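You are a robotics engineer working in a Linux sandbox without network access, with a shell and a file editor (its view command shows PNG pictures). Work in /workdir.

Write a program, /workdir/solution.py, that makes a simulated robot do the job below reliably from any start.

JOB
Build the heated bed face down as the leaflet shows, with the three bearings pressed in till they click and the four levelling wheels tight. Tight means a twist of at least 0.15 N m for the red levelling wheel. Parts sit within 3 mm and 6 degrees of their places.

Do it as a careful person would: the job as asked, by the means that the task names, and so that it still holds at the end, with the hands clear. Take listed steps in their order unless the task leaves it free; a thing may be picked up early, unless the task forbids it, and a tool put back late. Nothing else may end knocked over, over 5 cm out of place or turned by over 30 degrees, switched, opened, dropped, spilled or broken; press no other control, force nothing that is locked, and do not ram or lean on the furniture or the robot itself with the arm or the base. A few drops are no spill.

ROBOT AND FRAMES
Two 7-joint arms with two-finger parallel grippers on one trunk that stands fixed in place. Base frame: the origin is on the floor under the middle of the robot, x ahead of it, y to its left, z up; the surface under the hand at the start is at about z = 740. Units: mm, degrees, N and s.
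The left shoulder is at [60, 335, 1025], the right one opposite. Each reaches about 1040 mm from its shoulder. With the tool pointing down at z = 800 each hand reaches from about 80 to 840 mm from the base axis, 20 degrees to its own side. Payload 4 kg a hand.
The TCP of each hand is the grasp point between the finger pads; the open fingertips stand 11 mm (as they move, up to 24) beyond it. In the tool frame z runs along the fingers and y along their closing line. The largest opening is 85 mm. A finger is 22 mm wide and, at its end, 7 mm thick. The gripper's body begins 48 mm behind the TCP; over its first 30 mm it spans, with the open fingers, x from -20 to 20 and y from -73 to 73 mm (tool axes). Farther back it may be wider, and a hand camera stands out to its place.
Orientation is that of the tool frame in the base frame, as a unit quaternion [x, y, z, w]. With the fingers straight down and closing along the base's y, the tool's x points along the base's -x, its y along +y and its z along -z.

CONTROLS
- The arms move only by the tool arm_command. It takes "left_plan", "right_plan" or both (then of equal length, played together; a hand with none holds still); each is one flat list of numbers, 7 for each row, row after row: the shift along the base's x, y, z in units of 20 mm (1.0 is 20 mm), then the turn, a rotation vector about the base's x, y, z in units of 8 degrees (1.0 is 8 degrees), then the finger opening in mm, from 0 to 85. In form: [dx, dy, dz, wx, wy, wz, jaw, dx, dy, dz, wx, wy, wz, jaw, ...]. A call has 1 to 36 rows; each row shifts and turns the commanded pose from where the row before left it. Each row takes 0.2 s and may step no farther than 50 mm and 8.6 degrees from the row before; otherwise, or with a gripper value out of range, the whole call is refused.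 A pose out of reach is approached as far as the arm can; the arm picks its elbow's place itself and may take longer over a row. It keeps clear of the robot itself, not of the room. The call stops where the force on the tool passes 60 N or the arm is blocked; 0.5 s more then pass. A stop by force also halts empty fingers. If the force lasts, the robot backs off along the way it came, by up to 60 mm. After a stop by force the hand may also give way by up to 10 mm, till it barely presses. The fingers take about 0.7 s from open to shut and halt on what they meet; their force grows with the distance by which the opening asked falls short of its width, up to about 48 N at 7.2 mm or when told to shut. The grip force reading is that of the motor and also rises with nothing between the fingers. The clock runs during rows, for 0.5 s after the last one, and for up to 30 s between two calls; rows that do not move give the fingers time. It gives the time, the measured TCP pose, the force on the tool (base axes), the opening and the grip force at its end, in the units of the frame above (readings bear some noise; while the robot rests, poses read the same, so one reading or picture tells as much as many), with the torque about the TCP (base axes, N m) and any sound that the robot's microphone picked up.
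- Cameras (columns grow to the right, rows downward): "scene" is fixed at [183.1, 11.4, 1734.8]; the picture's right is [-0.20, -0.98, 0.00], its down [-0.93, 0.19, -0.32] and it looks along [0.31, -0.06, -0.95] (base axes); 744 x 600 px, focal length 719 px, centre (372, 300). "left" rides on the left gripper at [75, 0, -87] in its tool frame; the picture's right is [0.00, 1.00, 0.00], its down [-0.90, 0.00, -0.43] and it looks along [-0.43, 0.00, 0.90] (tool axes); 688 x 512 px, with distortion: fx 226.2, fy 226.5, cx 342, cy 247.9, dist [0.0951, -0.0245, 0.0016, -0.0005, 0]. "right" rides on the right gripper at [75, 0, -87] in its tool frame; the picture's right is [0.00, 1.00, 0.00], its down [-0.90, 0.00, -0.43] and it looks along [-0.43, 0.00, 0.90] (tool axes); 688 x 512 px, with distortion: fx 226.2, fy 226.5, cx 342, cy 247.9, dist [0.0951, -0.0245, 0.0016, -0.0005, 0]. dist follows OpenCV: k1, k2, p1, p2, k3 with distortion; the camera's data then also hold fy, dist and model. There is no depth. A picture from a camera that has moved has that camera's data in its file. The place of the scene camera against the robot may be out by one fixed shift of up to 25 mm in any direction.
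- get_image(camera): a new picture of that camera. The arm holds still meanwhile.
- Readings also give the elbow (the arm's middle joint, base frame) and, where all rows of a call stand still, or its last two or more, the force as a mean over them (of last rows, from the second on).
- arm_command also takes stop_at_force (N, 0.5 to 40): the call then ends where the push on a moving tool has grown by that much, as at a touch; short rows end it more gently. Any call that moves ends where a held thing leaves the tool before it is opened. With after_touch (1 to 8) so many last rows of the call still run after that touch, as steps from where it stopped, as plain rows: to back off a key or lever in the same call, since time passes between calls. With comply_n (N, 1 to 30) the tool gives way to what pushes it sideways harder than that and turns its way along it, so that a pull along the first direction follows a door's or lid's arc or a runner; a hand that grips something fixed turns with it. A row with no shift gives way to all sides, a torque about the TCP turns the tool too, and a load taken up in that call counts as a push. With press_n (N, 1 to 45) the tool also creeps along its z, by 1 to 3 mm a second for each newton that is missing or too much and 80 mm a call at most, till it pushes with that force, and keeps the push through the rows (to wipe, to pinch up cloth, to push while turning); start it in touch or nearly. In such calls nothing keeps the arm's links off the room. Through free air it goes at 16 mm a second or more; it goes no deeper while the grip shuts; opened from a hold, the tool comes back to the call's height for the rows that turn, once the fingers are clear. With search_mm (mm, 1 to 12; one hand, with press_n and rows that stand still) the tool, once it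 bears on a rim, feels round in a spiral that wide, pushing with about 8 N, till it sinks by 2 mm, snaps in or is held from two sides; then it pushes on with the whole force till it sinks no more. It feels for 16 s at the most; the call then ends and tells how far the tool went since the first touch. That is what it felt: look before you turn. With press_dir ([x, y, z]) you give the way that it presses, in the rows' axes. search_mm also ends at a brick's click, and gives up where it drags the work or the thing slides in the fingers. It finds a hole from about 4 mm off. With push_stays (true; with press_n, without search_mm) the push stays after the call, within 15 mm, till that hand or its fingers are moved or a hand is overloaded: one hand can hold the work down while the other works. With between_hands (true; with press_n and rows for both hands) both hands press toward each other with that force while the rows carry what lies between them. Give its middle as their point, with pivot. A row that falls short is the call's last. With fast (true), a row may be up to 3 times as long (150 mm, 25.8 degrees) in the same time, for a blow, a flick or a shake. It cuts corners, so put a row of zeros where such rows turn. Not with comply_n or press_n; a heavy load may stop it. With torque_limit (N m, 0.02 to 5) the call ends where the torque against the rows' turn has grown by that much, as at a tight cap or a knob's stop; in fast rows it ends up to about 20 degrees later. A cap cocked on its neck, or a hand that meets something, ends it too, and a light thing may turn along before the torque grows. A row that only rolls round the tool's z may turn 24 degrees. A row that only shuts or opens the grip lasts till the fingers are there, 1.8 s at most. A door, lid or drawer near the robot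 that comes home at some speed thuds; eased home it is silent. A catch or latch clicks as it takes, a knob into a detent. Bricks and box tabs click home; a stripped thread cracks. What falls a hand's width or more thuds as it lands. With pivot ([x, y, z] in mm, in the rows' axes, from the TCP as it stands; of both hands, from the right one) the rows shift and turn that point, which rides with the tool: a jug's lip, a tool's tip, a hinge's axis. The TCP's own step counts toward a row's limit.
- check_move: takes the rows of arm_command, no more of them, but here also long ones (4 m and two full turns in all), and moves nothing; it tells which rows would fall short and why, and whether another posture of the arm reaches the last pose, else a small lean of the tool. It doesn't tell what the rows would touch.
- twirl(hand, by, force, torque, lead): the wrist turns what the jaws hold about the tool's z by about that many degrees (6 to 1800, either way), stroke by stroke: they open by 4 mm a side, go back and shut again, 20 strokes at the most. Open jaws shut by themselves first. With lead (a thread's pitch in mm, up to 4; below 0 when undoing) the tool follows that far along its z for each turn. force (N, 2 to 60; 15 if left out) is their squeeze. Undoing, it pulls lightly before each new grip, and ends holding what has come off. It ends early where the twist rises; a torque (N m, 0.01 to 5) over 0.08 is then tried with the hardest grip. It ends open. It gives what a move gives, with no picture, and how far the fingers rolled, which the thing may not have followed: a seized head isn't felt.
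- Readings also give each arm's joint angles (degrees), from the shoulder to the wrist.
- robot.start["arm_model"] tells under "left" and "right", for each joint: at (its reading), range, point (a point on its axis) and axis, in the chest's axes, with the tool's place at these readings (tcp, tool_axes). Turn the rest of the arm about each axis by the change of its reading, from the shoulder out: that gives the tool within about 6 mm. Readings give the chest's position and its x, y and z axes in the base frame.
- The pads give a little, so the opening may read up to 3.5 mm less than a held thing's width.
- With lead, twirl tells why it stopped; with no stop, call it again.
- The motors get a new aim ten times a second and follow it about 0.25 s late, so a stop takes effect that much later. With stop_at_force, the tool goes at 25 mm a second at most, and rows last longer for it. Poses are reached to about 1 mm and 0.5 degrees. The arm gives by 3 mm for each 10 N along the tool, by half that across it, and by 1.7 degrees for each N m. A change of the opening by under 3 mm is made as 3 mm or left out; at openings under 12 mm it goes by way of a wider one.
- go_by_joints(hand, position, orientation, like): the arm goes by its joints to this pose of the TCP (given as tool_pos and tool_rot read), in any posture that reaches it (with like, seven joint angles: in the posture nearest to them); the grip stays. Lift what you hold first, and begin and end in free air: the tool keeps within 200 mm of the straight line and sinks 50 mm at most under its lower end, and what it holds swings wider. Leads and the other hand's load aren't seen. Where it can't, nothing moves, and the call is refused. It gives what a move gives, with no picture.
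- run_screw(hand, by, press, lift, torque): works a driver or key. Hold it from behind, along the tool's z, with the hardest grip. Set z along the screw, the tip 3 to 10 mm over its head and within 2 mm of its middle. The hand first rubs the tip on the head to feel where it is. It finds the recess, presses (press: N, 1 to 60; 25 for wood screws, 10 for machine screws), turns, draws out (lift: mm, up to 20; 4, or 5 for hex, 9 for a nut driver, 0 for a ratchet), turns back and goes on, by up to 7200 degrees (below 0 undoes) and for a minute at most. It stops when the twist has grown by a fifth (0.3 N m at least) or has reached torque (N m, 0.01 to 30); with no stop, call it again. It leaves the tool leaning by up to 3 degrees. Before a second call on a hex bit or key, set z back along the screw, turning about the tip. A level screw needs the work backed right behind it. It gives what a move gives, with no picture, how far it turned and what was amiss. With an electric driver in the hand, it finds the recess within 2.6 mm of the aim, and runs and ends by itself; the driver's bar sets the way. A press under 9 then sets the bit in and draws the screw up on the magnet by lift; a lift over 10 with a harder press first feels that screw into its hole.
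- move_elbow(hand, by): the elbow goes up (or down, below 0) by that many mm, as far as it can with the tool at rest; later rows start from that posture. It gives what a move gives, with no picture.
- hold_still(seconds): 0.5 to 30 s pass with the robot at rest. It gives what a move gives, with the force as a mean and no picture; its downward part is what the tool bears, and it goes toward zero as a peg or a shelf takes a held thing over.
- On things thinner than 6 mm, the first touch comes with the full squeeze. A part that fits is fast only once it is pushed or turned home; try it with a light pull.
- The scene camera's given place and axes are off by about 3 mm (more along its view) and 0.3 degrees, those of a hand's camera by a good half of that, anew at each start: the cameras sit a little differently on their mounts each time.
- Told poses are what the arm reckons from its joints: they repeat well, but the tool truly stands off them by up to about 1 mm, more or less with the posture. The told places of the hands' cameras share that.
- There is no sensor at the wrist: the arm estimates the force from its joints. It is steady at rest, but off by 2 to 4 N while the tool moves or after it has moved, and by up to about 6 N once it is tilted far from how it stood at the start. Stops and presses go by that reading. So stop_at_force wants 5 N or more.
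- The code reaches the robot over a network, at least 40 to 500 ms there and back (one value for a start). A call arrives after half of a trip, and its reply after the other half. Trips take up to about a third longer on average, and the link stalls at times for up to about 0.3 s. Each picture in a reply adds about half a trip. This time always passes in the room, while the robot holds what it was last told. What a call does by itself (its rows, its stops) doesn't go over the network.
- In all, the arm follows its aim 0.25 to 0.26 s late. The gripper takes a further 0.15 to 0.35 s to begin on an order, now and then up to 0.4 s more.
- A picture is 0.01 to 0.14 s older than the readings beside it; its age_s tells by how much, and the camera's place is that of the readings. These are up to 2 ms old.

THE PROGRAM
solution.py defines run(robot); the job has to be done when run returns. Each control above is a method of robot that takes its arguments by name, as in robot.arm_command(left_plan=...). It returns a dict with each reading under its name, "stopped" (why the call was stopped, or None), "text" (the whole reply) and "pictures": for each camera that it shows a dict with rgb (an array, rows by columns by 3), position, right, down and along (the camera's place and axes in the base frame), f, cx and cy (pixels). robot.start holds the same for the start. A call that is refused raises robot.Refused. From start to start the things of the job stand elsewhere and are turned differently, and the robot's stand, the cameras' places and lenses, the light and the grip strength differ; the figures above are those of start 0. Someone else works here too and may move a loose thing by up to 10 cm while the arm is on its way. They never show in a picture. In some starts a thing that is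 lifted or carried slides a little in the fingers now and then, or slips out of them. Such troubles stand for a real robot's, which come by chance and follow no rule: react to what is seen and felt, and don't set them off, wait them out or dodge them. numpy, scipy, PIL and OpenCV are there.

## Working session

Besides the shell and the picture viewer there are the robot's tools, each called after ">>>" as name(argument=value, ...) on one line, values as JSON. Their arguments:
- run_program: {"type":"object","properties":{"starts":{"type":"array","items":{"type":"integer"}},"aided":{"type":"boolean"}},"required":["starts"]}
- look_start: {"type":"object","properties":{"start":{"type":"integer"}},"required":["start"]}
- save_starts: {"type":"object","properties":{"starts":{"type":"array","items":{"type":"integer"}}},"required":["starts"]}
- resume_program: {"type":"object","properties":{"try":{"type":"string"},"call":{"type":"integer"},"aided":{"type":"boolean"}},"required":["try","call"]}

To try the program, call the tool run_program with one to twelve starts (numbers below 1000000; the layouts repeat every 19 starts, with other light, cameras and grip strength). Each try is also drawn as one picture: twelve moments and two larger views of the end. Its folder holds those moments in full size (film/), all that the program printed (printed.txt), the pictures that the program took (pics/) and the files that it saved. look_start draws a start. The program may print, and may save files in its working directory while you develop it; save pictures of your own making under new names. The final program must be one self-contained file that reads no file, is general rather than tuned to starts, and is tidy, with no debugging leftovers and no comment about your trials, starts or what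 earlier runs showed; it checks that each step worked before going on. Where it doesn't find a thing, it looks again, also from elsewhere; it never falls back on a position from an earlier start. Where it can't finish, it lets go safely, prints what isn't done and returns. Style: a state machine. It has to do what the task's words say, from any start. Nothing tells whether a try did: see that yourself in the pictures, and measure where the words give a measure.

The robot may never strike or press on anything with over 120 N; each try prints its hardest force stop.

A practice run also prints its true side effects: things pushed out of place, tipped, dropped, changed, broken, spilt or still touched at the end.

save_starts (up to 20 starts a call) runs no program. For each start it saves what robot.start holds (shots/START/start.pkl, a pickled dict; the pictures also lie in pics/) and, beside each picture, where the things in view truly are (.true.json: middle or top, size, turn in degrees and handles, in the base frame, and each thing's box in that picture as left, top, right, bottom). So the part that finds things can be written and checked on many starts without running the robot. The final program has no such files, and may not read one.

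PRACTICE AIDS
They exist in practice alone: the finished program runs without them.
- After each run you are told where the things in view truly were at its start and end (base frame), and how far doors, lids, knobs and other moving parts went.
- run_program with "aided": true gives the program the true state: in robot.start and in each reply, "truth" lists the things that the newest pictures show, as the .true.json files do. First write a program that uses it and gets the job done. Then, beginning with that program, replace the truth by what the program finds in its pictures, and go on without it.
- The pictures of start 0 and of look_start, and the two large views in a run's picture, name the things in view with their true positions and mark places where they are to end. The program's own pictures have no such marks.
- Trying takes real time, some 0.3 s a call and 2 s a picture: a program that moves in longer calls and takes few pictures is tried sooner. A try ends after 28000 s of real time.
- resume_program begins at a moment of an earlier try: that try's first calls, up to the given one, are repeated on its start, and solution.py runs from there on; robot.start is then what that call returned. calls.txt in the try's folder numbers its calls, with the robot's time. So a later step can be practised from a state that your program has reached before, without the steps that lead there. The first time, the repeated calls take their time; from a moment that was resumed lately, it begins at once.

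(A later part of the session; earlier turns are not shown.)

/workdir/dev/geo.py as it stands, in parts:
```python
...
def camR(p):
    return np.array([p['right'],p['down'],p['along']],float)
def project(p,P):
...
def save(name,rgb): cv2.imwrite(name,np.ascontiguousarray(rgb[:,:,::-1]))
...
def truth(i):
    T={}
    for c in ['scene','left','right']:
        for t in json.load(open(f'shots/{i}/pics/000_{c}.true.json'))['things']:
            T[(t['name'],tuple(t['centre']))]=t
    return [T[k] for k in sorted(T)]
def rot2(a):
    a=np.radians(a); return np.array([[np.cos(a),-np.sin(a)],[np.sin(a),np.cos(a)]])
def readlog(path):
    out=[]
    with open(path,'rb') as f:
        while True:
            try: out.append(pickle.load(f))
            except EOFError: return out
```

```bash
cd /workdir; ls runs/005_start17 | tr '\n' ' '; head -c 1500 runs/005_start17/printed.txt | cut -c1-600; python3 -c "
import sys; sys.path.insert(0,'dev')
from geo import *
from scipy.spatial.transform import Rotation as Rot
np.set_printoptions(precision=2,suppress=True,linewidth=200)
for s in (17,6):
  L=readlog(f'runs/005_start{s}/log.pkl'); last=None; o={'left':[],'right':[]}
  for n,kw,d in L:
    if n=='arm_command': last=d
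    if n=='get_image':
        h=kw['camera']; p=d['pictures'][h]; R=Rot.from_quat(last[h+'_tool_rot']).as_matrix()
        o[h].append(np.r_[R.T@(p['position']-last[h+'_tool_pos']),p['position']]); k=d.keys()
  for h in o:
    a=np.array(o[h]); print(s,h,a[:,:3].mean(0),a[:10,:3].std(0),a[10:,:3].std(0)); 
  print(a[10:,3:].T)
print(k)
"
```

```text
calls.txt film film.png log.pkl pics printed.txt solution.py left hand would fall short: row 2 (row 2: joint 4 at its end (1 is at the shoulder); short by 371.0 mm and 0.0 degrees; no clear posture reaches the last pose from here)
{'stopped': None, 'text': 'every row is in reach', 'every row is in reach': '', 'truth': [{'name': 'heated bed plate', 'centre': [578.0, 25.0, 759.0], 'size': [150.0, 150.0, 38.0], 'yaw': -93.0, 'tilt': 0, 'foot_top_z': [740.0, 778.0]}, {'name': 'cork pad', 'centre': [647.0, -116.0, 745.0], 'size': [42.0, 96.0, 10.0], 'yaw': -116.0, 'tilt': 0, 'foot_top_z': [740.0, 750.0]}, {'name': 'cork pad', 'centre': [733.0, -287.0, 745.0], 'size': [42.0, 96.0, 10.0], 'yaw': -78.0, 'tilt': 0, 'foot_top_z': [740.0, 750.0]}, {'name': 'cable bracket', 'centre': [421.0, -144.0, 748.0], 'size': [20.0, 52.0, 17.
17 left [ 75.3    0.05 -87.69] [0.4  0.42 0.28] [0.1  0.09 0.16]
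17 right [ 74.47   0.15 -87.98] [0.68 0.74 0.27] [0.19 0.11 0.14]
[[554.5 554.5 554.5 555.3 555.4 555.7 556.4 556.4 556.9 556.2 556.5 556.7 557.  556.6]
 [ 25.6  25.6  25.6  26.2  26.1  24.8  25.2  25.2  25.6  25.3  25.7  25.4  25.1  25.1]
 [902.9 903.  903.  903.  903.1 903.1 903.1 903.2 902.4 902.4 902.9 902.9 903.  902.8]]
6 left [ 75.09   0.02 -87.55] [0.27 0.24 0.29] [0.1  0.12 0.08]
6 right [ 75.42   0.26 -87.87] [0.73 0.62 0.29] [0.1  0.16 0.2 ]
[[542.4 542.4 543.3 543.3 543.7 543.8 544.9 545.1 544.7 545.1 545.2 545.2 545.4 545.2]
 [ 33.3  33.3  32.9  32.9  33.3  33.2  32.6  33.4  33.   33.1  32.8  33.   33.2  33.1]
 [903.3 903.3 903.1 903.2 903.2 903.6 903.6 903.5 903.1 903.1 903.5 903.9 903.9 902.7]]
dict_keys(['stopped', 'text', 'taken', 'truth', 'pictures'])
```

```bash
cd /workdir; python3 -c "
import sys; sys.path.insert(0,'dev')
from geo import *
from scipy.spatial.transform import Rotation as Rot
np.set_printoptions(precision=2,suppress=True,linewidth=200)
t=np.radians(25.5); M=np.array([[0,1,0],[-np.cos(t),0,-np.sin(t)],[-np.sin(t),0,np.cos(t)]])
for s in (17,6):
  L=readlog(f'runs/005_start{s}/log.pkl'); last=None; o={'left':[],'right':[]}
  for n,kw,d in L:
    if n=='arm_command': last=d
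    if n=='get_image':
        h=kw['camera']; p=d['pictures'][h]; R=camR(p).T@M
        R2=Rot.from_quat(last[h+'_tool_rot'])
        o[h].append((R,p['position']-last[h+'_tool_pos'],(Rot.from_matrix(R)*R2.inv()).as_rotvec(degrees=True)))
  for h in o:
    A=np.vstack([np.c_[R,np.eye(3)[:,:2]] for R,b,_ in o[h]]); b=np.concatenate([b for R,b,_ in o[h]])
    x=np.linalg.lstsq(A,b,rcond=None)[0]; r=(A@x-b).reshape(-1,3); print(s,h,x,r.std(0),np.array([w for _,_,w in o[h]]).std(0))
    print(np.array([b-R@[75,0,-87.5] for R,b,_ in o[h]])[:12].T)
"; sed -n 3,4p runs/005_start17/printed.txt | cut -c1-200
```

```text
17 left [ 75.1   -0.07 -87.61  -0.5   -0.22] [0.2  0.18 0.23] [0.05 0.05 0.05]
[[-0.46 -0.85 -0.62 -1.02 -0.17 -0.34 -0.36 -0.81 -0.24 -0.71 -0.49 -0.41]
 [-0.83  0.02 -0.19 -0.38 -0.47 -0.41 -0.22  0.    0.03  0.25 -0.15 -0.26]
 [-0.2   0.4  -0.15 -0.2  -0.06 -0.13  0.25  0.43  0.58  0.04  0.53 -0.09]]
17 right [ 75.03   0.04 -87.9    0.86  -0.01] [0.25 0.18 0.2 ] [0.04 0.05 0.04]
[[ 0.75  1.25  0.72  0.72  1.42  0.41  1.    0.67  1.08  0.57  1.09  1.13]
 [ 0.06 -0.31  0.43  0.31 -0.13 -0.36  0.1   0.05 -0.08 -0.27  0.2   0.19]
 [ 0.24  0.52  0.31  0.62  0.7   0.21  0.6   0.7   0.53 -0.16  0.29  0.31]]
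6 left [ 75.16   0.04 -87.57   0.21  -0.13] [0.16 0.12 0.23] [0.04 0.03 0.04]
[[-0.35  0.26  0.29  0.01  0.48  0.37  0.46  0.06  0.26  0.34  0.06  0.05]
 [-0.34 -0.21 -0.12 -0.23 -0.34 -0.54 -0.01 -0.21 -0.05 -0.16 -0.18 -0.11]
 [-0.12 -0.25  0.65  0.13  0.4   0.27 -0.    0.27  0.34 -0.56  0.24  0.04]]
6 right [ 75.05  -0.06 -87.89  -0.54   0.71] [0.15 0.18 0.23] [0.04 0.04 0.03]
[[-1.04 -0.29 -0.49 -0.7  -0.49 -0.64 -0.24 -0.4  -0.58 -0.64 -0.62 -0.42]
 [ 1.04  0.53  0.41  0.87  0.95  0.74  0.65  0.86  0.9   0.69  0.52  0.84]
 [-0.13  0.52  0.4   0.33  0.4  -0.05  0.37  0.18  0.23  0.9   0.47  0.37]]
every row is in reach
right t 2.7 aim [ 380. -420. 1080.] err [ 0.2 -0.1  0.5] [ 0.11 -0.23  0.11] F [0.7, 1.3, 0.5] w 85.1 0.0 stop None [] J [-80.7, 17.6, -83.1, 95.5, 17.5, 82.6, 175.6]
```

>>> save_starts(starts=[19,20,21,22,23,24,25,26,27,28,29,30,31,32,33,34,35,36,37,38])

```text
shots/19: start.pkl, pics/000_scene.true.json, pics/000_right.true.json, pics/000_left.true.json
shots/20: start.pkl, pics/000_scene.true.json, pics/000_right.true.json, pics/000_left.true.json
shots/21: start.pkl, pics/000_scene.true.json, pics/000_right.true.json, pics/000_left.true.json
shots/22: start.pkl, pics/000_scene.true.json, pics/000_right.true.json, pics/000_left.true.json
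shots/23: start.pkl, pics/000_scene.true.json, pics/000_right.true.json, pics/000_left.true.json
shots/24: start.pkl, pics/000_scene.true.json, pics/000_right.true.json, pics/000_left.true.json
shots/25: start.pkl, pics/000_scene.true.json, pics/000_right.true.json, pics/000_left.true.json
shots/26: start.pkl, pics/000_scene.true.json, pics/000_right.true.json, pics/000_left.true.json
shots/27: start.pkl, pics/000_scene.true.json, pics/000_right.true.json, pics/000_left.true.json
shots/28: start.pkl, pics/000_scene.true.json, pics/000_right.true.json, pics/000_left.true.json
shots/29: start.pkl, pics/000_scene.true.json, pics/000_right.true.json, pics/000_left.true.json
shots/30: start.pkl, pics/000_scene.true.json, pics/000_right.true.json, pics/000_left.true.json
shots/31: start.pkl, pics/000_scene.true.json, pics/000_right.true.json, pics/000_left.true.json
shots/32: start.pkl, pics/000_scene.true.json, pics/000_right.true.json, pics/000_left.true.json
shots/33: start.pkl, pics/000_scene.true.json, pics/000_right.true.json, pics/000_left.true.json
shots/34: start.pkl, pics/000_scene.true.json, pics/000_right.true.json, pics/000_left.true.json
shots/35: start.pkl, pics/000_scene.true.json, pics/000_right.true.json, pics/000_left.true.json
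shots/36: start.pkl, pics/000_scene.true.json, pics/000_right.true.json, pics/000_left.true.json
shots/37: start.pkl, pics/000_scene.true.json, pics/000_right.true.json, pics/000_left.true.json
shots/38: start.pkl, pics/000_scene.true.json, pics/000_right.true.json, pics/000_left.true.json
```

```bash
cd /workdir; cat > dev/col.py <<'EOF'
import sys; sys.path.insert(0,'dev')
from geo import *
np.set_printoptions(precision=2,suppress=True,linewidth=200)
from collections import defaultdict
C=defaultdict(list); mats=[]; tiles=[]
def ch(c): 
    l=np.log(np.asarray(c,float)+6); return np.stack([l[...,0]-l[...,1],l[...,2]-l[...,1],l.mean(-1)],-1)
for i in range(39):
    d=pickle.load(open(f'shots/{i}/start.pkl','rb')); T=truth(i)
    for h in ('left','right'):
        p=d['pictures'][h]; im=p['rgb']
        c=ch(im[20:270]).reshape(-1,3); m=(c[:,0]<-0.1)&(c[:,0]>-0.6)&(c[:,1]<0.12)&(c[:,1]>-0.35); mat=np.median(c[m],0); mats.append(np.r_[mat,m.mean()])
        if h=='left' and i<36: tiles.append(cv2.resize(im[:330],(287,138),interpolation=cv2.INTER_AREA))
        def add(n,P):
            uv=project(p,P)
            if 10<uv[0]<678 and 5<uv[1]<270:
                C[n].append(ch(cv2.getRectSubPix(im,(1,1),tuple(uv.astype(float)))[0,0])-mat)
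        for t in T:
            c=np.array(t['centre']); R=rot2(t['yaw']); n=t['name']
            offs={'red levelling wheel':[(12,0,4),(-12,0,4)],'long spacer':[(5,0,9),(-5,0,9)],'short spacer':[(5,0,7),(-5,0,7)],'cork pad':[(0,20,5),(8,-20,5)],'cable bracket':[(0,10,0),(6,-10,-4)],'bed carriage':[(0,-28,-5),(23,26,-5)],'heated bed plate':[(30,0,-15),(-30,10,-15)],'linear bearing':[(0,0,7)]}[n]
            for o in offs: add(n,c+np.r_[R@o[:2],o[2]])
            if n=='bed carriage':
                add('alu',c+np.r_[R@[28,-15],-8]); add('alu',c+np.r_[R@[-28,-15],-8])
            if n=='linear bearing': add('tray',c+np.r_[R@[20,12],-6])
mats=np.array(mats); print('mat',np.percentile(mats,[0,10,50,90,100],axis=0).T)
for n in C: print(n,len(C[n]),*np.percentile(np.array(C[n]),[2,10,50,90,98],axis=0).T)
save('tmp/a.png',np.vstack([np.hstack(tiles[6*k:6*k+6]) for k in range(6)]))
EOF
python3 dev/col.py
```

```text
mat [[-0.3  -0.25 -0.21 -0.18 -0.13]
 [-0.23 -0.13 -0.09 -0.06 -0.01]
 [ 4.82  4.93  5.01  5.13  5.31]
 [ 0.14  0.24  0.39  0.59  0.71]]
bed carriage 43 [-0.82 -0.53 -0.48 -0.41 -0.37] [-0.61 -0.38 -0.36 -0.32 -0.3 ] [-1.57 -0.85 -0.75 -0.68 -0.63]
alu 48 [0.05 0.17 0.19 0.2  0.21] [-0.04  0.06  0.08  0.1   0.1 ] [-0.32 -0.05  0.07  0.16  0.18]
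cable bracket 123 [-0.25 -0.21 -0.12 -0.04  0.01] [0.47 0.5  0.58 0.63 0.66] [-1.09 -0.86 -0.57 -0.33 -0.28]
cork pad 69 [0.4  0.41 0.44 0.48 0.5 ] [-0.36 -0.31 -0.27 -0.25 -0.24] [-0.72 -0.45 -0.18 -0.03  0.01]
heated bed plate 79 [0.12 0.14 0.15 0.18 0.2 ] [0.12 0.14 0.17 0.18 0.2 ] [-1.13 -1.05 -0.89 -0.8  -0.76]
linear bearing 186 [0.17 0.18 0.19 0.22 0.23] [0.05 0.07 0.09 0.1  0.12] [-0.31 -0.19 -0.    0.27  0.4 ]
tray 205 [0.1  0.17 0.19 0.2  0.2 ] [0.02 0.05 0.08 0.09 0.1 ] [-0.55 -0.02  0.37  0.43  0.48]
long spacer 365 [0.36 0.52 0.77 0.9  1.05] [-1.02 -0.72 -0.5  -0.23 -0.13] [-1.33 -0.78 -0.31 -0.13 -0.01]
red levelling wheel 474 [1.42 1.54 1.66 1.8  2.  ] [-0.16 -0.1  -0.03  0.02  0.06] [-1.94 -1.55 -1.07 -0.62 -0.41]
short spacer 92 [0.04 0.08 0.14 0.16 0.17] [0.05 0.1  0.15 0.18 0.2 ] [-0.84 -0.42 -0.1  -0.01  0.03]
```

View /workdir/tmp/a.png

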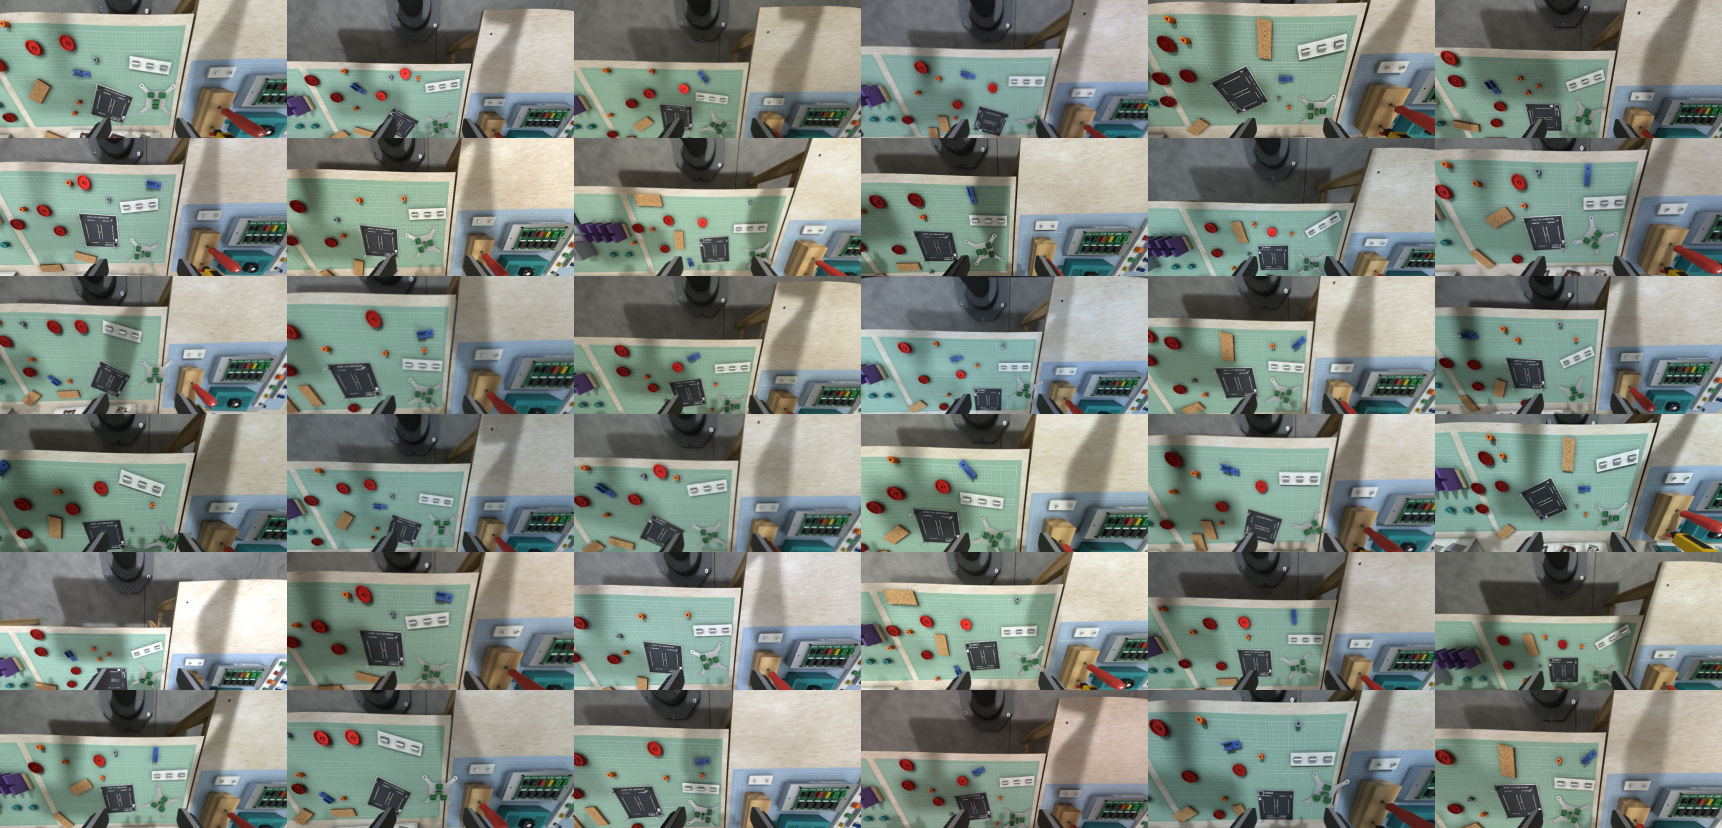

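```bash
cd /workdir; cat > dev/p0_head.py <<'EOF'
"""Builds the heated bed of the leaflet: cork pads, cable bracket, spacers, carriage, bearings, wheels.

Lengths are in mm, angles in degrees, places in the robot's base frame.
"""
import itertools

import cv2
import numpy as np
from scipy import ndimage
from scipy.optimize import least_squares
from scipy.spatial.transform import Rotation
EOF
cat > dev/p1_geo.py <<'EOF'


# ---------------------------------------------------------------- geometry

UP = np.array([0.0, 0.0, 1.0])
TOOL_DOWN = np.diag([-1.0, 1.0, -1.0])
CAMERA_AT = np.array([75.0, 0.0, -87.7])
CAMERA_AXES = Rotation.from_euler("y", 25.5, degrees=True).as_matrix()[[1, 0, 2]] * [[1], [-1], [1]]


def turn(vector):
    return Rotation.from_rotvec(np.array(vector, float), degrees=True).as_matrix()


def turn_vector(matrix):
    return Rotation.from_matrix(matrix).as_rotvec(degrees=True)


def spin(yaw):
    return turn([0.0, 0.0, yaw])


def heading(yaw):
    return np.array([np.cos(np.radians(yaw)), np.sin(np.radians(yaw)), 0.0])


def bearing_of(vector):
    return float(np.degrees(np.arctan2(vector[1], vector[0])))


def wrap(angle, period=360.0):
    return (angle + period / 2) % period - period / 2


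def unit(vectors):
    return vectors / np.maximum(np.linalg.norm(vectors, axis=-1, keepdims=True), 1e-9)


def apart(a, b):
    """Distance in the bench's plane."""
    return float(np.hypot(a[0] - b[0], a[1] - b[1]))


def at_height(point, z):
    return np.array([point[0], point[1], z], float)


class Pose:
    """A place and an orientation; calling it carries points from its own frame into the outer one."""

    def __init__(self, p, R=None):
        self.p = np.array(p, float)
        self.R = np.eye(3) if R is None else R

    def __call__(self, points):
        return np.asarray(points, float) @ self.R.T + self.p

    def __mul__(self, other):
        return Pose(self(other.p), self.R @ other.R)

    def inverse(self):
        return Pose(-self.p @ self.R, self.R.T)

    def moved(self, shift=(0, 0, 0), by=(0, 0, 0)):
        return Pose(self.p + shift, turn(by) @ self.R)

    @property
    def yaw(self):
        return bearing_of(self.R[:, 0])

    @property
    def tilt(self):
        return float(np.degrees(np.arccos(np.clip(self.R[2, 2], -1, 1))))


def box(x0, x1, y0, y1, z0, z1):
    return np.array(list(itertools.product((x0, x1), (y0, y1), (z0, z1))), float)


def circle(radius, z, x=0.0, y=0.0, n=36):
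    a = np.arange(n) * 2 * np.pi / n
    return np.c_[x + radius * np.cos(a), y + radius * np.sin(a), np.full(n, float(z))]


def cylinder(radius, z0, z1, x=0.0, y=0.0, n=36):
    return np.vstack([circle(radius, z0, x, y, n), circle(radius, z1, x, y, n)])


def stroke(a, b, step=2.5):
    """Edge samples (place, direction) from a to b; seen from above, the brighter side is on the left."""
    a, b = np.array(a, float), np.array(b, float)
    n = max(2, int(np.linalg.norm(b - a) / step))
    return np.c_[a + np.outer((np.arange(n) + 0.5) / n, b - a), np.tile(unit(b - a), (n, 1))]


def frame_edges(x0, x1, y0, y1, z, inset=2.0, sides="SENW"):
    """Edge samples of a rectangle that is brighter inside."""
    lines = {"S": ((x0 + inset, y0, z), (x1 - inset, y0, z)), "E": ((x1, y0 + inset, z), (x1, y1 - inset, z)),
             "N": ((x1 - inset, y1, z), (x0 + inset, y1, z)), "W": ((x0, y1 - inset, z), (x0, y0 + inset, z))}
    return np.vstack([stroke(*lines[side]) for side in sides])


def ring_edges(radius, z, x=0.0, y=0.0, n=24):
    """Edge samples of a circle that is brighter inside."""
    points = circle(radius, z, x, y, n)
    return np.c_[points, np.cross(UP, unit(points - [x, y, z]))]


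def darker(edges):
    return edges * [1, 1, 1, -1, -1, -1]


def finger_reach(opening):
    """How far the fingertips stand beyond the TCP: they swing forward on their links as they shut."""
    return float(np.sqrt(57.5 ** 2 - (opening / 2 - 5.6) ** 2)) - 33.0


def gripper_solids(opening):
    """Convex pieces of the gripper in the tool frame."""
    tip, half = finger_reach(opening), opening / 2
    solids = [box(-38, 38, -38, 38, -90, -50)]
    for side in (1, -1):
        pad = np.vstack([box(-11.3, 11.3, half, half + 8, tip, tip), box(-11.3, 11.3, half, half + 11, tip - 38, tip - 38)])
        heel = np.vstack([box(-13, 13, half + 2, half + 12, tip - 18, tip - 18), box(-18, 18, half, half + 33, tip - 46, tip - 46)])
        links = np.vstack([box(-20, 20, half, half + 33, tip - 52, tip - 42), box(-20, 20, 5, 72, -85, -70)])
        solids += [piece * [1, side, 1] for piece in (pad, heel, links)]
    return solids


# ---------------------------------------------------------------- pictures

class View:
    """A picture of a hand camera, with the pose of the tool and the corrected pose of the camera."""

    def __init__(self, picture, opening, mount, gains):
        self.opening = opening
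        self.focal = np.array([picture["f"], picture.get("fy", picture["f"])], float)
        self.centre = np.array([picture["cx"], picture["cy"]], float)
        self.dist = np.array(picture.get("dist", np.zeros(5)), float)
        self.rgb = picture["rgb"].astype(np.float32) * np.float32(gains)
        self.size = self.rgb.shape[1::-1]
        axes = np.array([picture["right"], picture["down"], picture["along"]], float)
        R = Rotation.from_matrix(axes.T @ CAMERA_AXES).as_matrix()
        self.tool = Pose(np.asarray(picture["position"], float) - R @ CAMERA_AT, R)
        self.set_mount(mount)
        self.hidden = self.cover([self.tool(s) for s in gripper_solids(opening)], 2)
        self.layers = {}

    def set_mount(self, mount):
        self.camera = self.tool * Pose(CAMERA_AT + mount[:3], turn(mount[3:]) @ CAMERA_AXES.T)

    def project(self, points):
        local = (np.asarray(points, float) - self.camera.p) @ self.camera.R
        flat = local[..., :2] / np.maximum(local[..., 2:], 1.0)
        flat = flat * np.minimum(1.0, 2.0 / np.maximum(np.linalg.norm(flat, axis=-1, keepdims=True), 1e-9))
        return self.centre + self.focal * self.distort(flat)

    def distort(self, flat):
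        k1, k2, p1, p2, k3 = self.dist
        x, y = flat[..., 0], flat[..., 1]
        r2 = x * x + y * y
        scale = 1 + r2 * (k1 + r2 * (k2 + r2 * k3))
        return np.stack([x * scale + 2 * p1 * x * y + p2 * (r2 + 2 * x * x),
                         y * scale + p1 * (r2 + 2 * y * y) + 2 * p2 * x * y], -1)

    def inside(self, pixels, margin=3):
        return np.all((pixels >= margin) & (pixels <= np.array(self.size) - 1 - margin), axis=-1)

    def cover(self, solids, grow=0):
        """Mask of the pixels that the convex solids fill."""
        mask = np.zeros(self.size[::-1], np.uint8)
        for solid in solids:
            hull = cv2.convexHull(self.project(solid).astype(np.float32))
            cv2.fillConvexPoly(mask, np.round(hull * 8).astype(np.int32), 1, shift=3)
        return cv2.dilate(mask, np.ones((2 * grow + 1, 2 * grow + 1), np.uint8)) > 0

    def sample(self, layer, pixels, order=1):
        return ndimage.map_coordinates(layer, [pixels[..., 1], pixels[..., 0]], order=order, mode="nearest")

    def open_to(self, pixels, hidden=None):
        hidden = self.hidden if hidden is None else self.hidden | hidden
        return self.inside(pixels) & (self.sample(hidden.view(np.uint8), pixels, 0) == 0)

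    def layer(self, name):
        """A mix of the colour channels, slightly smoothed."""
        if name not in self.layers:
            self.layers[name] = cv2.GaussianBlur(self.rgb @ np.float32(MIXES[name]), (0, 0), 0.7)
        return self.layers[name]


MIXES = {"light": (0.33, 0.34, 0.33)}


def find_edges(view, layer, edges, reach, hidden=None, least=3.0):
    """Looks across each edge sample for the step in the picture; gives the samples found, their pixels and normals."""
    pixels = view.project(edges[:, :3])
    along = unit(view.project(edges[:, :3] + 0.3 * edges[:, 3:]) - pixels)
    normals = np.c_[along[:, 1], -along[:, 0]]
    steps = np.arange(-reach - 1, reach + 1.01, 0.5)
    profiles = view.sample(view.layer(layer), pixels[:, None] + steps[:, None] * normals[:, None])
    slopes = (profiles[:, 2:] - profiles[:, :-2])
    slopes = ndimage.convolve1d(slopes, [0.25, 0.5, 0.25], axis=1, mode="nearest")
    steps = steps[1:-1]
    peaks = (slopes[:, 1:-1] >= slopes[:, :-2]) & (slopes[:, 1:-1] > slopes[:, 2:])
    merit = np.where(peaks, slopes[:, 1:-1], 0) * np.exp(-0.5 * (steps[1:-1] / reach) ** 2)
    best = merit.argmax(1) + 1
    rows = np.arange(len(edges))
    before, peak, after = slopes[rows, best - 1], slopes[rows, best], slopes[rows, best + 1]
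    offsets = steps[best] + 0.25 * (before - after) / np.minimum(before - 2 * peak + after, -1e-6)
    seen = view.open_to(pixels + normals, hidden) & view.open_to(pixels - normals, hidden)
    found = seen & (merit.max(1) > least)
    return found, (pixels + offsets[:, None] * normals)[found], normals[found], int(seen.sum())
EOF
cat > dev/lib.py <<'EOF'
import glob,pickle,json,sys,os
for f in sorted(glob.glob('/workdir/dev/p[0-9]_*.py')): exec(compile(open(f).read(),f,'exec'),globals())
np.set_printoptions(precision=2,suppress=True,linewidth=200)
def readlog(path):
    out=[]
    with open(path,'rb') as f:
        while True:
            try: out.append(pickle.load(f))
            except EOFError: return out
def save(name,rgb): cv2.imwrite(name,np.ascontiguousarray(np.clip(rgb,0,255).astype(np.uint8)[:,:,::-1]))
def truth(i):
    T={}
    for c in ['scene','left','right']:
        for t in json.load(open(f'/workdir/shots/{i}/pics/000_{c}.true.json'))['things']:
            T[(t['name'],tuple(t['centre']))]=t
    return [T[k] for k in sorted(T)]
def tile(ims,n):
    h=max(i.shape[0] for i in ims); w=max(i.shape[1] for i in ims)
    ims=[np.pad(np.clip(i,0,255).astype(np.uint8),((0,h-i.shape[0]),(0,w-i.shape[1]),(0,0))) for i in ims]
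    while len(ims)%n: ims.append(np.zeros_like(ims[0]))
    return np.vstack([np.hstack(ims[k:k+n]) for k in range(0,len(ims),n)])
EOF
cat > dev/ba_plate.py <<'EOF'
from lib import *
print(CAMERA_AXES)
names='rim zr xo xi yl hw yo xa xb'.split(); g0=np.array([73.5,6,54.2,6.7,35,1.3,51,16,45.])
def model(g):
    rim,zr,xo,xi,yl,hw,yo,xa,xb=g
    E=[darker(frame_edges(-rim,rim,-rim,rim,4,inset=rim-60))]
    def bar(x0,x1,y0,y1,n):
        out=[]
        cs=[(x0,y0),(x1,y0),(x1,y1),(x0,y1)]
        for k in range(4):
            a=np.r_[cs[k],zr]; b=np.r_[cs[(k+1)%4],zr]; m=n if np.linalg.norm(b-a)>10 else 1
            t=np.linspace(0.08,0.92,m) if m>1 else np.array([.5])
            out.append(np.c_[a+np.outer(t,b-a),np.tile(unit(b-a),(m,1))])
        return np.vstack(out)
    for x in (-xo,-xi,xi,xo): E.append(bar(x-hw,x+hw,-yl,yl,20))
    for y in (-yo,yo):
        E+= [bar(xa,xb,y-hw,y+hw,10),bar(-xb,-xa,y-hw,y+hw,10)]
    E[0]=np.vstack([np.c_[rim*heading(a)+np.outer(np.linspace(-60,60,40),heading(a+90))+4*UP,np.tile(-heading(a+90),(40,1))] for a in (0,90,180,270)])
    return np.vstack(E)
for s in (17,6):
  L=readlog(f'/workdir/runs/005_start{s}/log.pkl'); t=[t for t in L[0][2]['truth'] if 'plate' in t['name']][0]
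  for h in ('left','right'):
    V=[View(d['pictures'][h],85,np.zeros(6),(1,1,1)) for n,kw,d in L if n=='get_image' and kw['camera']==h]
    VA=V; V=V[:10]
    x=np.r_[t['centre'][:2],740,t['yaw'],np.zeros(6),g0]
    def world(x):
        P=Pose(x[:3],spin(x[3])); E=model(x[10:]); return np.c_[P(E[:,:3]),E[:,3:]@P.R.T]
    for reach in (5,3,2,1.5):
        for v in V: v.set_mount(x[4:10])
        F=[find_edges(v,'light',world(x),reach) for v in V]
        def res(x):
            E=world(x); r=[]
            for v,(f,px,n,_) in zip(V,F):
                v.set_mount(x[4:10]); r.append(((v.project(E[f,:3])-px)*n).sum(1))
            return np.r_[np.concatenate(r),x[4:7]/1.7*3,x[7:10]/0.17*3*0.3]
        o=least_squares(res,x,loss='soft_l1',f_scale=0.3); x=o.x
    print(s,h,'pose',x[:4],'mount',x[4:10],'med',np.median(abs(o.fun)).round(3),'\n   ',dict(zip(names,x[10:].round(2).tolist())))
    out=[]
    for v in VA:
        v.set_mount(x[4:10]); y=x.copy()
        for reach in (3,2):
            f,px,n,_=find_edges(v,'light',world(y),reach)
            o=least_squares(lambda q:((v.project(world(np.r_[q,y[4:]])[f,:3])-px)*n).sum(1),y[:4],loss='soft_l1',f_scale=0.3); y[:4]=o.x
        out.append(np.r_[y[:4]-x[:4],np.median(abs(o.fun))])
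    print(np.array(out)[:14].T)
v=V[3]; im=v.rgb.copy(); im[v.hidden]=im[v.hidden]*0.7+[70,0,0]; im=cv2.resize(im,None,fx=2,fy=2)
for p in v.project(world(x)[:,:3]): cv2.circle(im,(int(p[0]*2+1),int(p[1]*2+1)),1,(255,0,0),-1)
save('/workdir/tmp/a.png',im)
EOF
cd dev; time python3 ba_plate.py
```

```text
[[ 0.    1.    0.  ]
 [-0.9  -0.   -0.43]
 [-0.43  0.    0.9 ]]Traceback (most recent call last):
  File "/workdir/dev/ba_plate.py", line 36, in <module>
    o=least_squares(res,x,loss='soft_l1',f_scale=0.3); x=o.x
    return func(*args, **kwargs)
    result = trf(vector_fun.fun, vector_fun.jac, x0, f0, J0, lb, ub, ftol, xtol,
                 gtol, max_nfev, x_scale, loss_function, tr_solver,
                 tr_options.copy(), verbose, callback=callback_wrapped)
    return trf_no_bounds(
        fun, jac, x0, f0, J0, ftol, xtol, gtol, max_nfev, x_scale,
        loss_function, tr_solver, tr_options, verbose, callback=callback)
    f_new = fun(x_new)
    self._update_fun()
    ~~~~~~~~~~~~~~~~^^
    self.f = self.fun_wrapped(xp_copy(self.x))
             ~~~~~~~~~~~~~~~~^^^^^^^^^^^^^^^^^
    return np.atleast_1d(self.fun(x))
                         ~~~~~~~~^^^
    return self.f(x, *self.args, **self.kwargs)
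           ~~~~~~^^^^^^^^^^^^^^^^^^^^^^^^^^^^^^
  File "/workdir/dev/ba_plate.py", line 34, in res
    v.set_mount(x[4:10]); r.append(((v.project(E[f,:3])-px)*n).sum(1))
                                               ~^^^^^^
IndexError: boolean index did not match indexed array along axis 0; size of axis is 344 but size of corresponding boolean axis is 416

real	0m0.807s
user	0m0.751s
sys	0m0.254s
```

View /workdir/tmp/a.png

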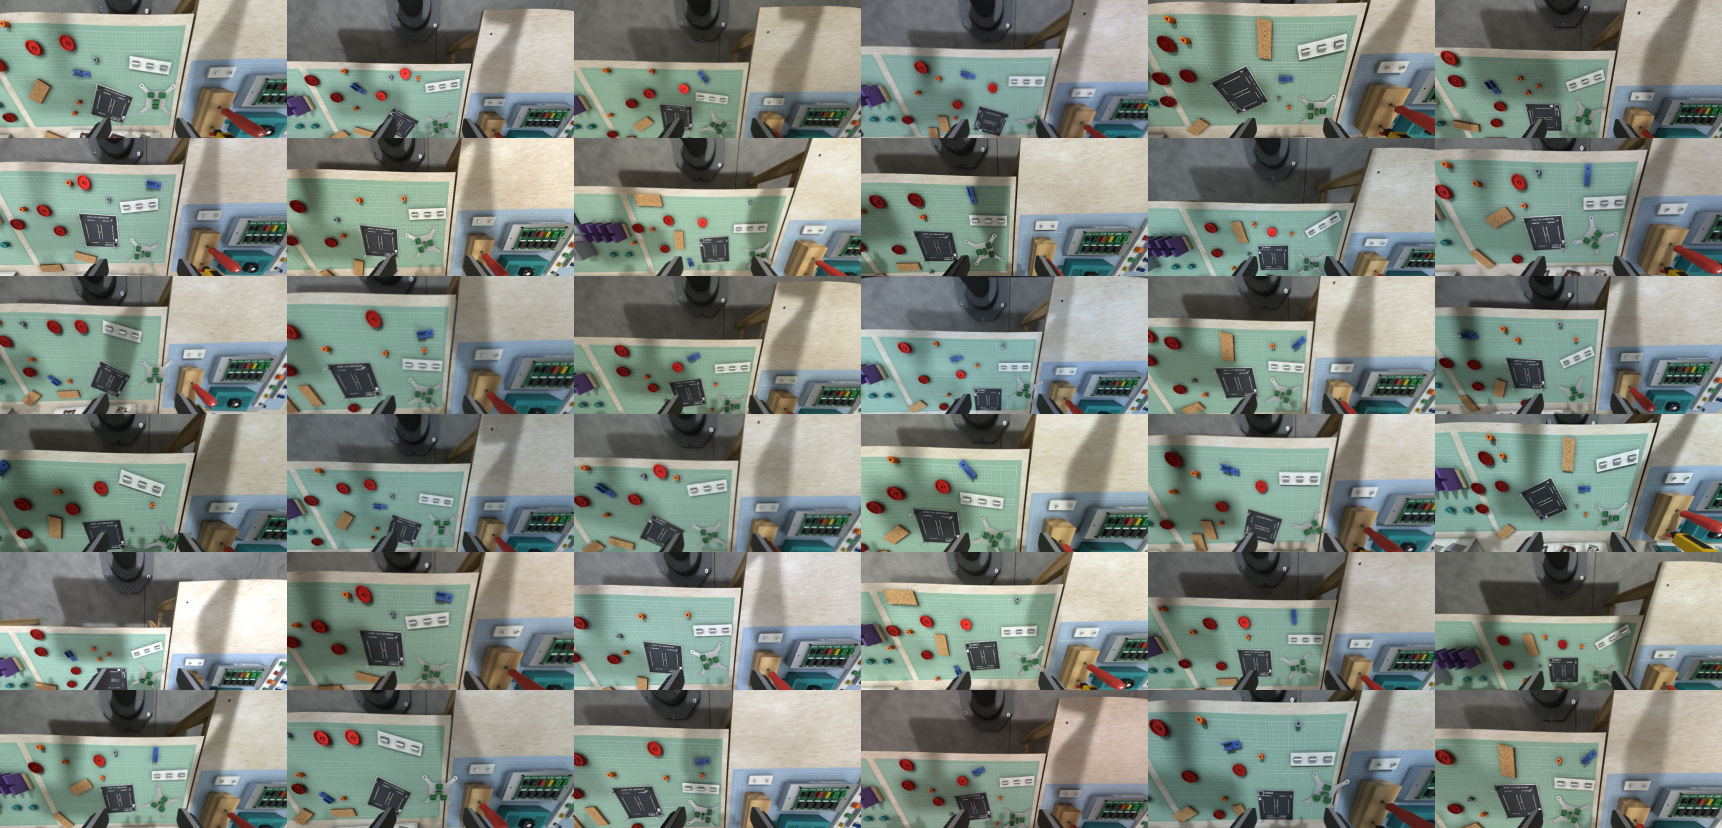

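```bash
cd /workdir/dev; sed -i 's|x\[7:10\]/0.17\*3\*0.3\]|x[7:10]/0.17*3*0.3,(x[10:]-g0)*0.5]|; s|m=n if np.linalg.norm(b-a)>10 else 1|m=n if (k%2==1)==(n==20) else 1|' ba_plate.py; time python3 ba_plate.py
```

```text
[[ 0.    1.    0.  ]
 [-0.9  -0.   -0.43]
 [-0.43  0.    0.9 ]]
17 left pose [577.09  24.53 739.03 -92.52] mount [-0.7   1.15  0.04  0.05 -0.2   0.02] med 0.174 
    {'rim': 72.65, 'zr': 6.84, 'xo': 53.34, 'xi': 6.48, 'yl': 33.91, 'hw': 1.08, 'yo': 50.33, 'xa': 16.0, 'xb': 43.8}
[[ 0.07 -0.02 -0.22  0.08  0.32  0.15 -0.24 -0.05  0.07 -0.08  0.12  0.06  0.05 -0.12]
 [-0.16  0.17 -0.05  0.05 -0.13 -0.04 -0.03 -0.01 -0.12  0.06  0.1  -0.1  -0.11 -0.15]
 [-0.08  0.1  -0.17 -0.08  0.1   0.12 -0.05  0.06 -0.02 -0.11  0.   -0.11 -0.09 -0.11]
 [-0.02  0.01 -0.   -0.01 -0.04 -0.01  0.01  0.01 -0.03 -0.01 -0.01  0.   -0.   -0.01]
 [ 0.15  0.11  0.14  0.12  0.13  0.1   0.14  0.11  0.12  0.11  0.09  0.11  0.11  0.1 ]]
17 right pose [578.02  24.39 742.75 -92.66] mount [-0.9   0.66 -0.02 -0.22 -0.13  0.03] med 0.173 
    {'rim': 72.7, 'zr': 6.61, 'xo': 53.43, 'xi': 6.49, 'yl': 33.91, 'hw': 1.04, 'yo': 50.39, 'xa': 16.05, 'xb': 43.89}
[[ 0.01  0.15 -0.2   0.02 -0.14 -0.2  -0.22  0.08  0.19  0.06  0.35  0.26  0.26  0.23]
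 [-0.01 -0.    0.22  0.1  -0.12 -0.02 -0.11 -0.06 -0.05  0.02  0.2   0.25  0.26  0.45]
 [ 0.13  0.07 -0.29 -0.03 -0.08 -0.11  0.06  0.13 -0.08 -0.03  0.15  0.11  0.14  0.28]
 [ 0.05  0.02  0.01  0.02  0.02 -0.01 -0.01 -0.03  0.01 -0.04  0.03  0.03  0.03  0.03]
 [ 0.13  0.14  0.11  0.12  0.12  0.12  0.12  0.15  0.13  0.11  0.12  0.12  0.12  0.12]]
6 left pose [567.54  31.37 743.17 -92.23] mount [ 1.09 -0.58  0.33 -0.17 -0.16 -0.52] med 0.186 
    {'rim': 72.87, 'zr': 6.58, 'xo': 53.51, 'xi': 6.5, 'yl': 33.94, 'hw': 1.02, 'yo': 50.52, 'xa': 16.12, 'xb': 43.95}
[[-0.24  0.08  0.08 -0.06  0.16  0.23  0.04 -0.16  0.01 -0.08  0.    0.1   0.1   0.08]
 [-0.09 -0.1   0.37  0.19 -0.03 -0.2  -0.11 -0.12  0.07  0.13  0.02 -0.04 -0.04 -0.04]
 [-0.24 -0.07  0.08 -0.07  0.04  0.11 -0.23  0.15 -0.12  0.08  0.09 -0.03 -0.02 -0.06]
 [ 0.    0.02 -0.03  0.02  0.01 -0.03 -0.04 -0.01 -0.03 -0.01 -0.   -0.02 -0.02 -0.02]
 [ 0.12  0.12  0.09  0.11  0.11  0.09  0.12  0.11  0.1   0.1   0.12  0.11  0.1   0.11]]
6 right pose [566.79  33.38 741.32 -92.26] mount [ 1.18  1.29  0.02  0.07 -0.37 -0.49] med 0.226 
    {'rim': 72.5, 'zr': 7.26, 'xo': 53.1, 'xi': 6.45, 'yl': 33.83, 'hw': 1.15, 'yo': 50.17, 'xa': 15.87, 'xb': 43.68}
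[[-0.31  0.04  0.16  0.12 -0.05 -0.    0.08  0.26 -0.23 -0.3  -0.02  0.    0.01  0.02]
 [ 0.3  -0.15 -0.13 -0.14  0.26  0.01  0.12  0.02  0.31 -0.09 -0.21 -0.22 -0.09 -0.15]
 [-0.18  0.19  0.05  0.2  -0.02 -0.07 -0.12 -0.18 -0.16 -0.25  0.2   0.12  0.1   0.15]
 [ 0.06 -0.03  0.   -0.01  0.03 -0.03  0.02 -0.02  0.05  0.   -0.02 -0.02  0.01  0.01]
 [ 0.17  0.17  0.14  0.15  0.12  0.11  0.15  0.16  0.17  0.15  0.14  0.14  0.15  0.14]]
real	0m10.514s
user	0m14.869s
sys	0m0.324s
```

```bash
cd /workdir/dev; python3 -c "
from lib import *
print(set(t['foot_top_z'][0] for i in range(39) for t in truth(i) if 'plate' in t['name']))
for i in (0,19,38,1,20): print([t['centre'][:2]+[t['yaw']] for t in truth(i) if 'plate' in t['name'] or 'short' in t['name']])
L=readlog('/workdir/runs/005_start17/log.pkl')
V=[View(d['pictures']['right'],85.1,np.array([-0.9,0.66,-2.7,-0.22,-0.13,0.03]),(1,1,1)) for n,kw,d in L if n=='get_image' and kw['camera']=='right']
ims=[]
for v in (V[2],V[7]):
    im=cv2.resize(np.clip(v.rgb*1.5,0,255),None,fx=5,fy=5,interpolation=cv2.INTER_CUBIC)
    for s in gripper_solids(85.1):
        h=cv2.convexHull(((v.project(v.tool(s))+.5)*5).astype(np.float32)); cv2.polylines(im,[h.astype(np.int32)],True,(255,0,0),1)
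    ims.append(im[1330:1950,850:2600])
save('/workdir/tmp/a.png',tile(ims,1))
"
```

```text
{740.0}
[[632.0, 15.0, -112.0], [453.0, -9.0, -177.0]]
[[632.0, 15.0, -112.0], [453.0, -9.0, -177.0]]
[[632.0, 15.0, -112.0], [453.0, -10.0, -177.0]]
[[677.0, -22.0, 54.0], [435.0, -23.0, 160.0]]
[[677.0, -22.0, 54.0], [435.0, -23.0, 160.0]]
```

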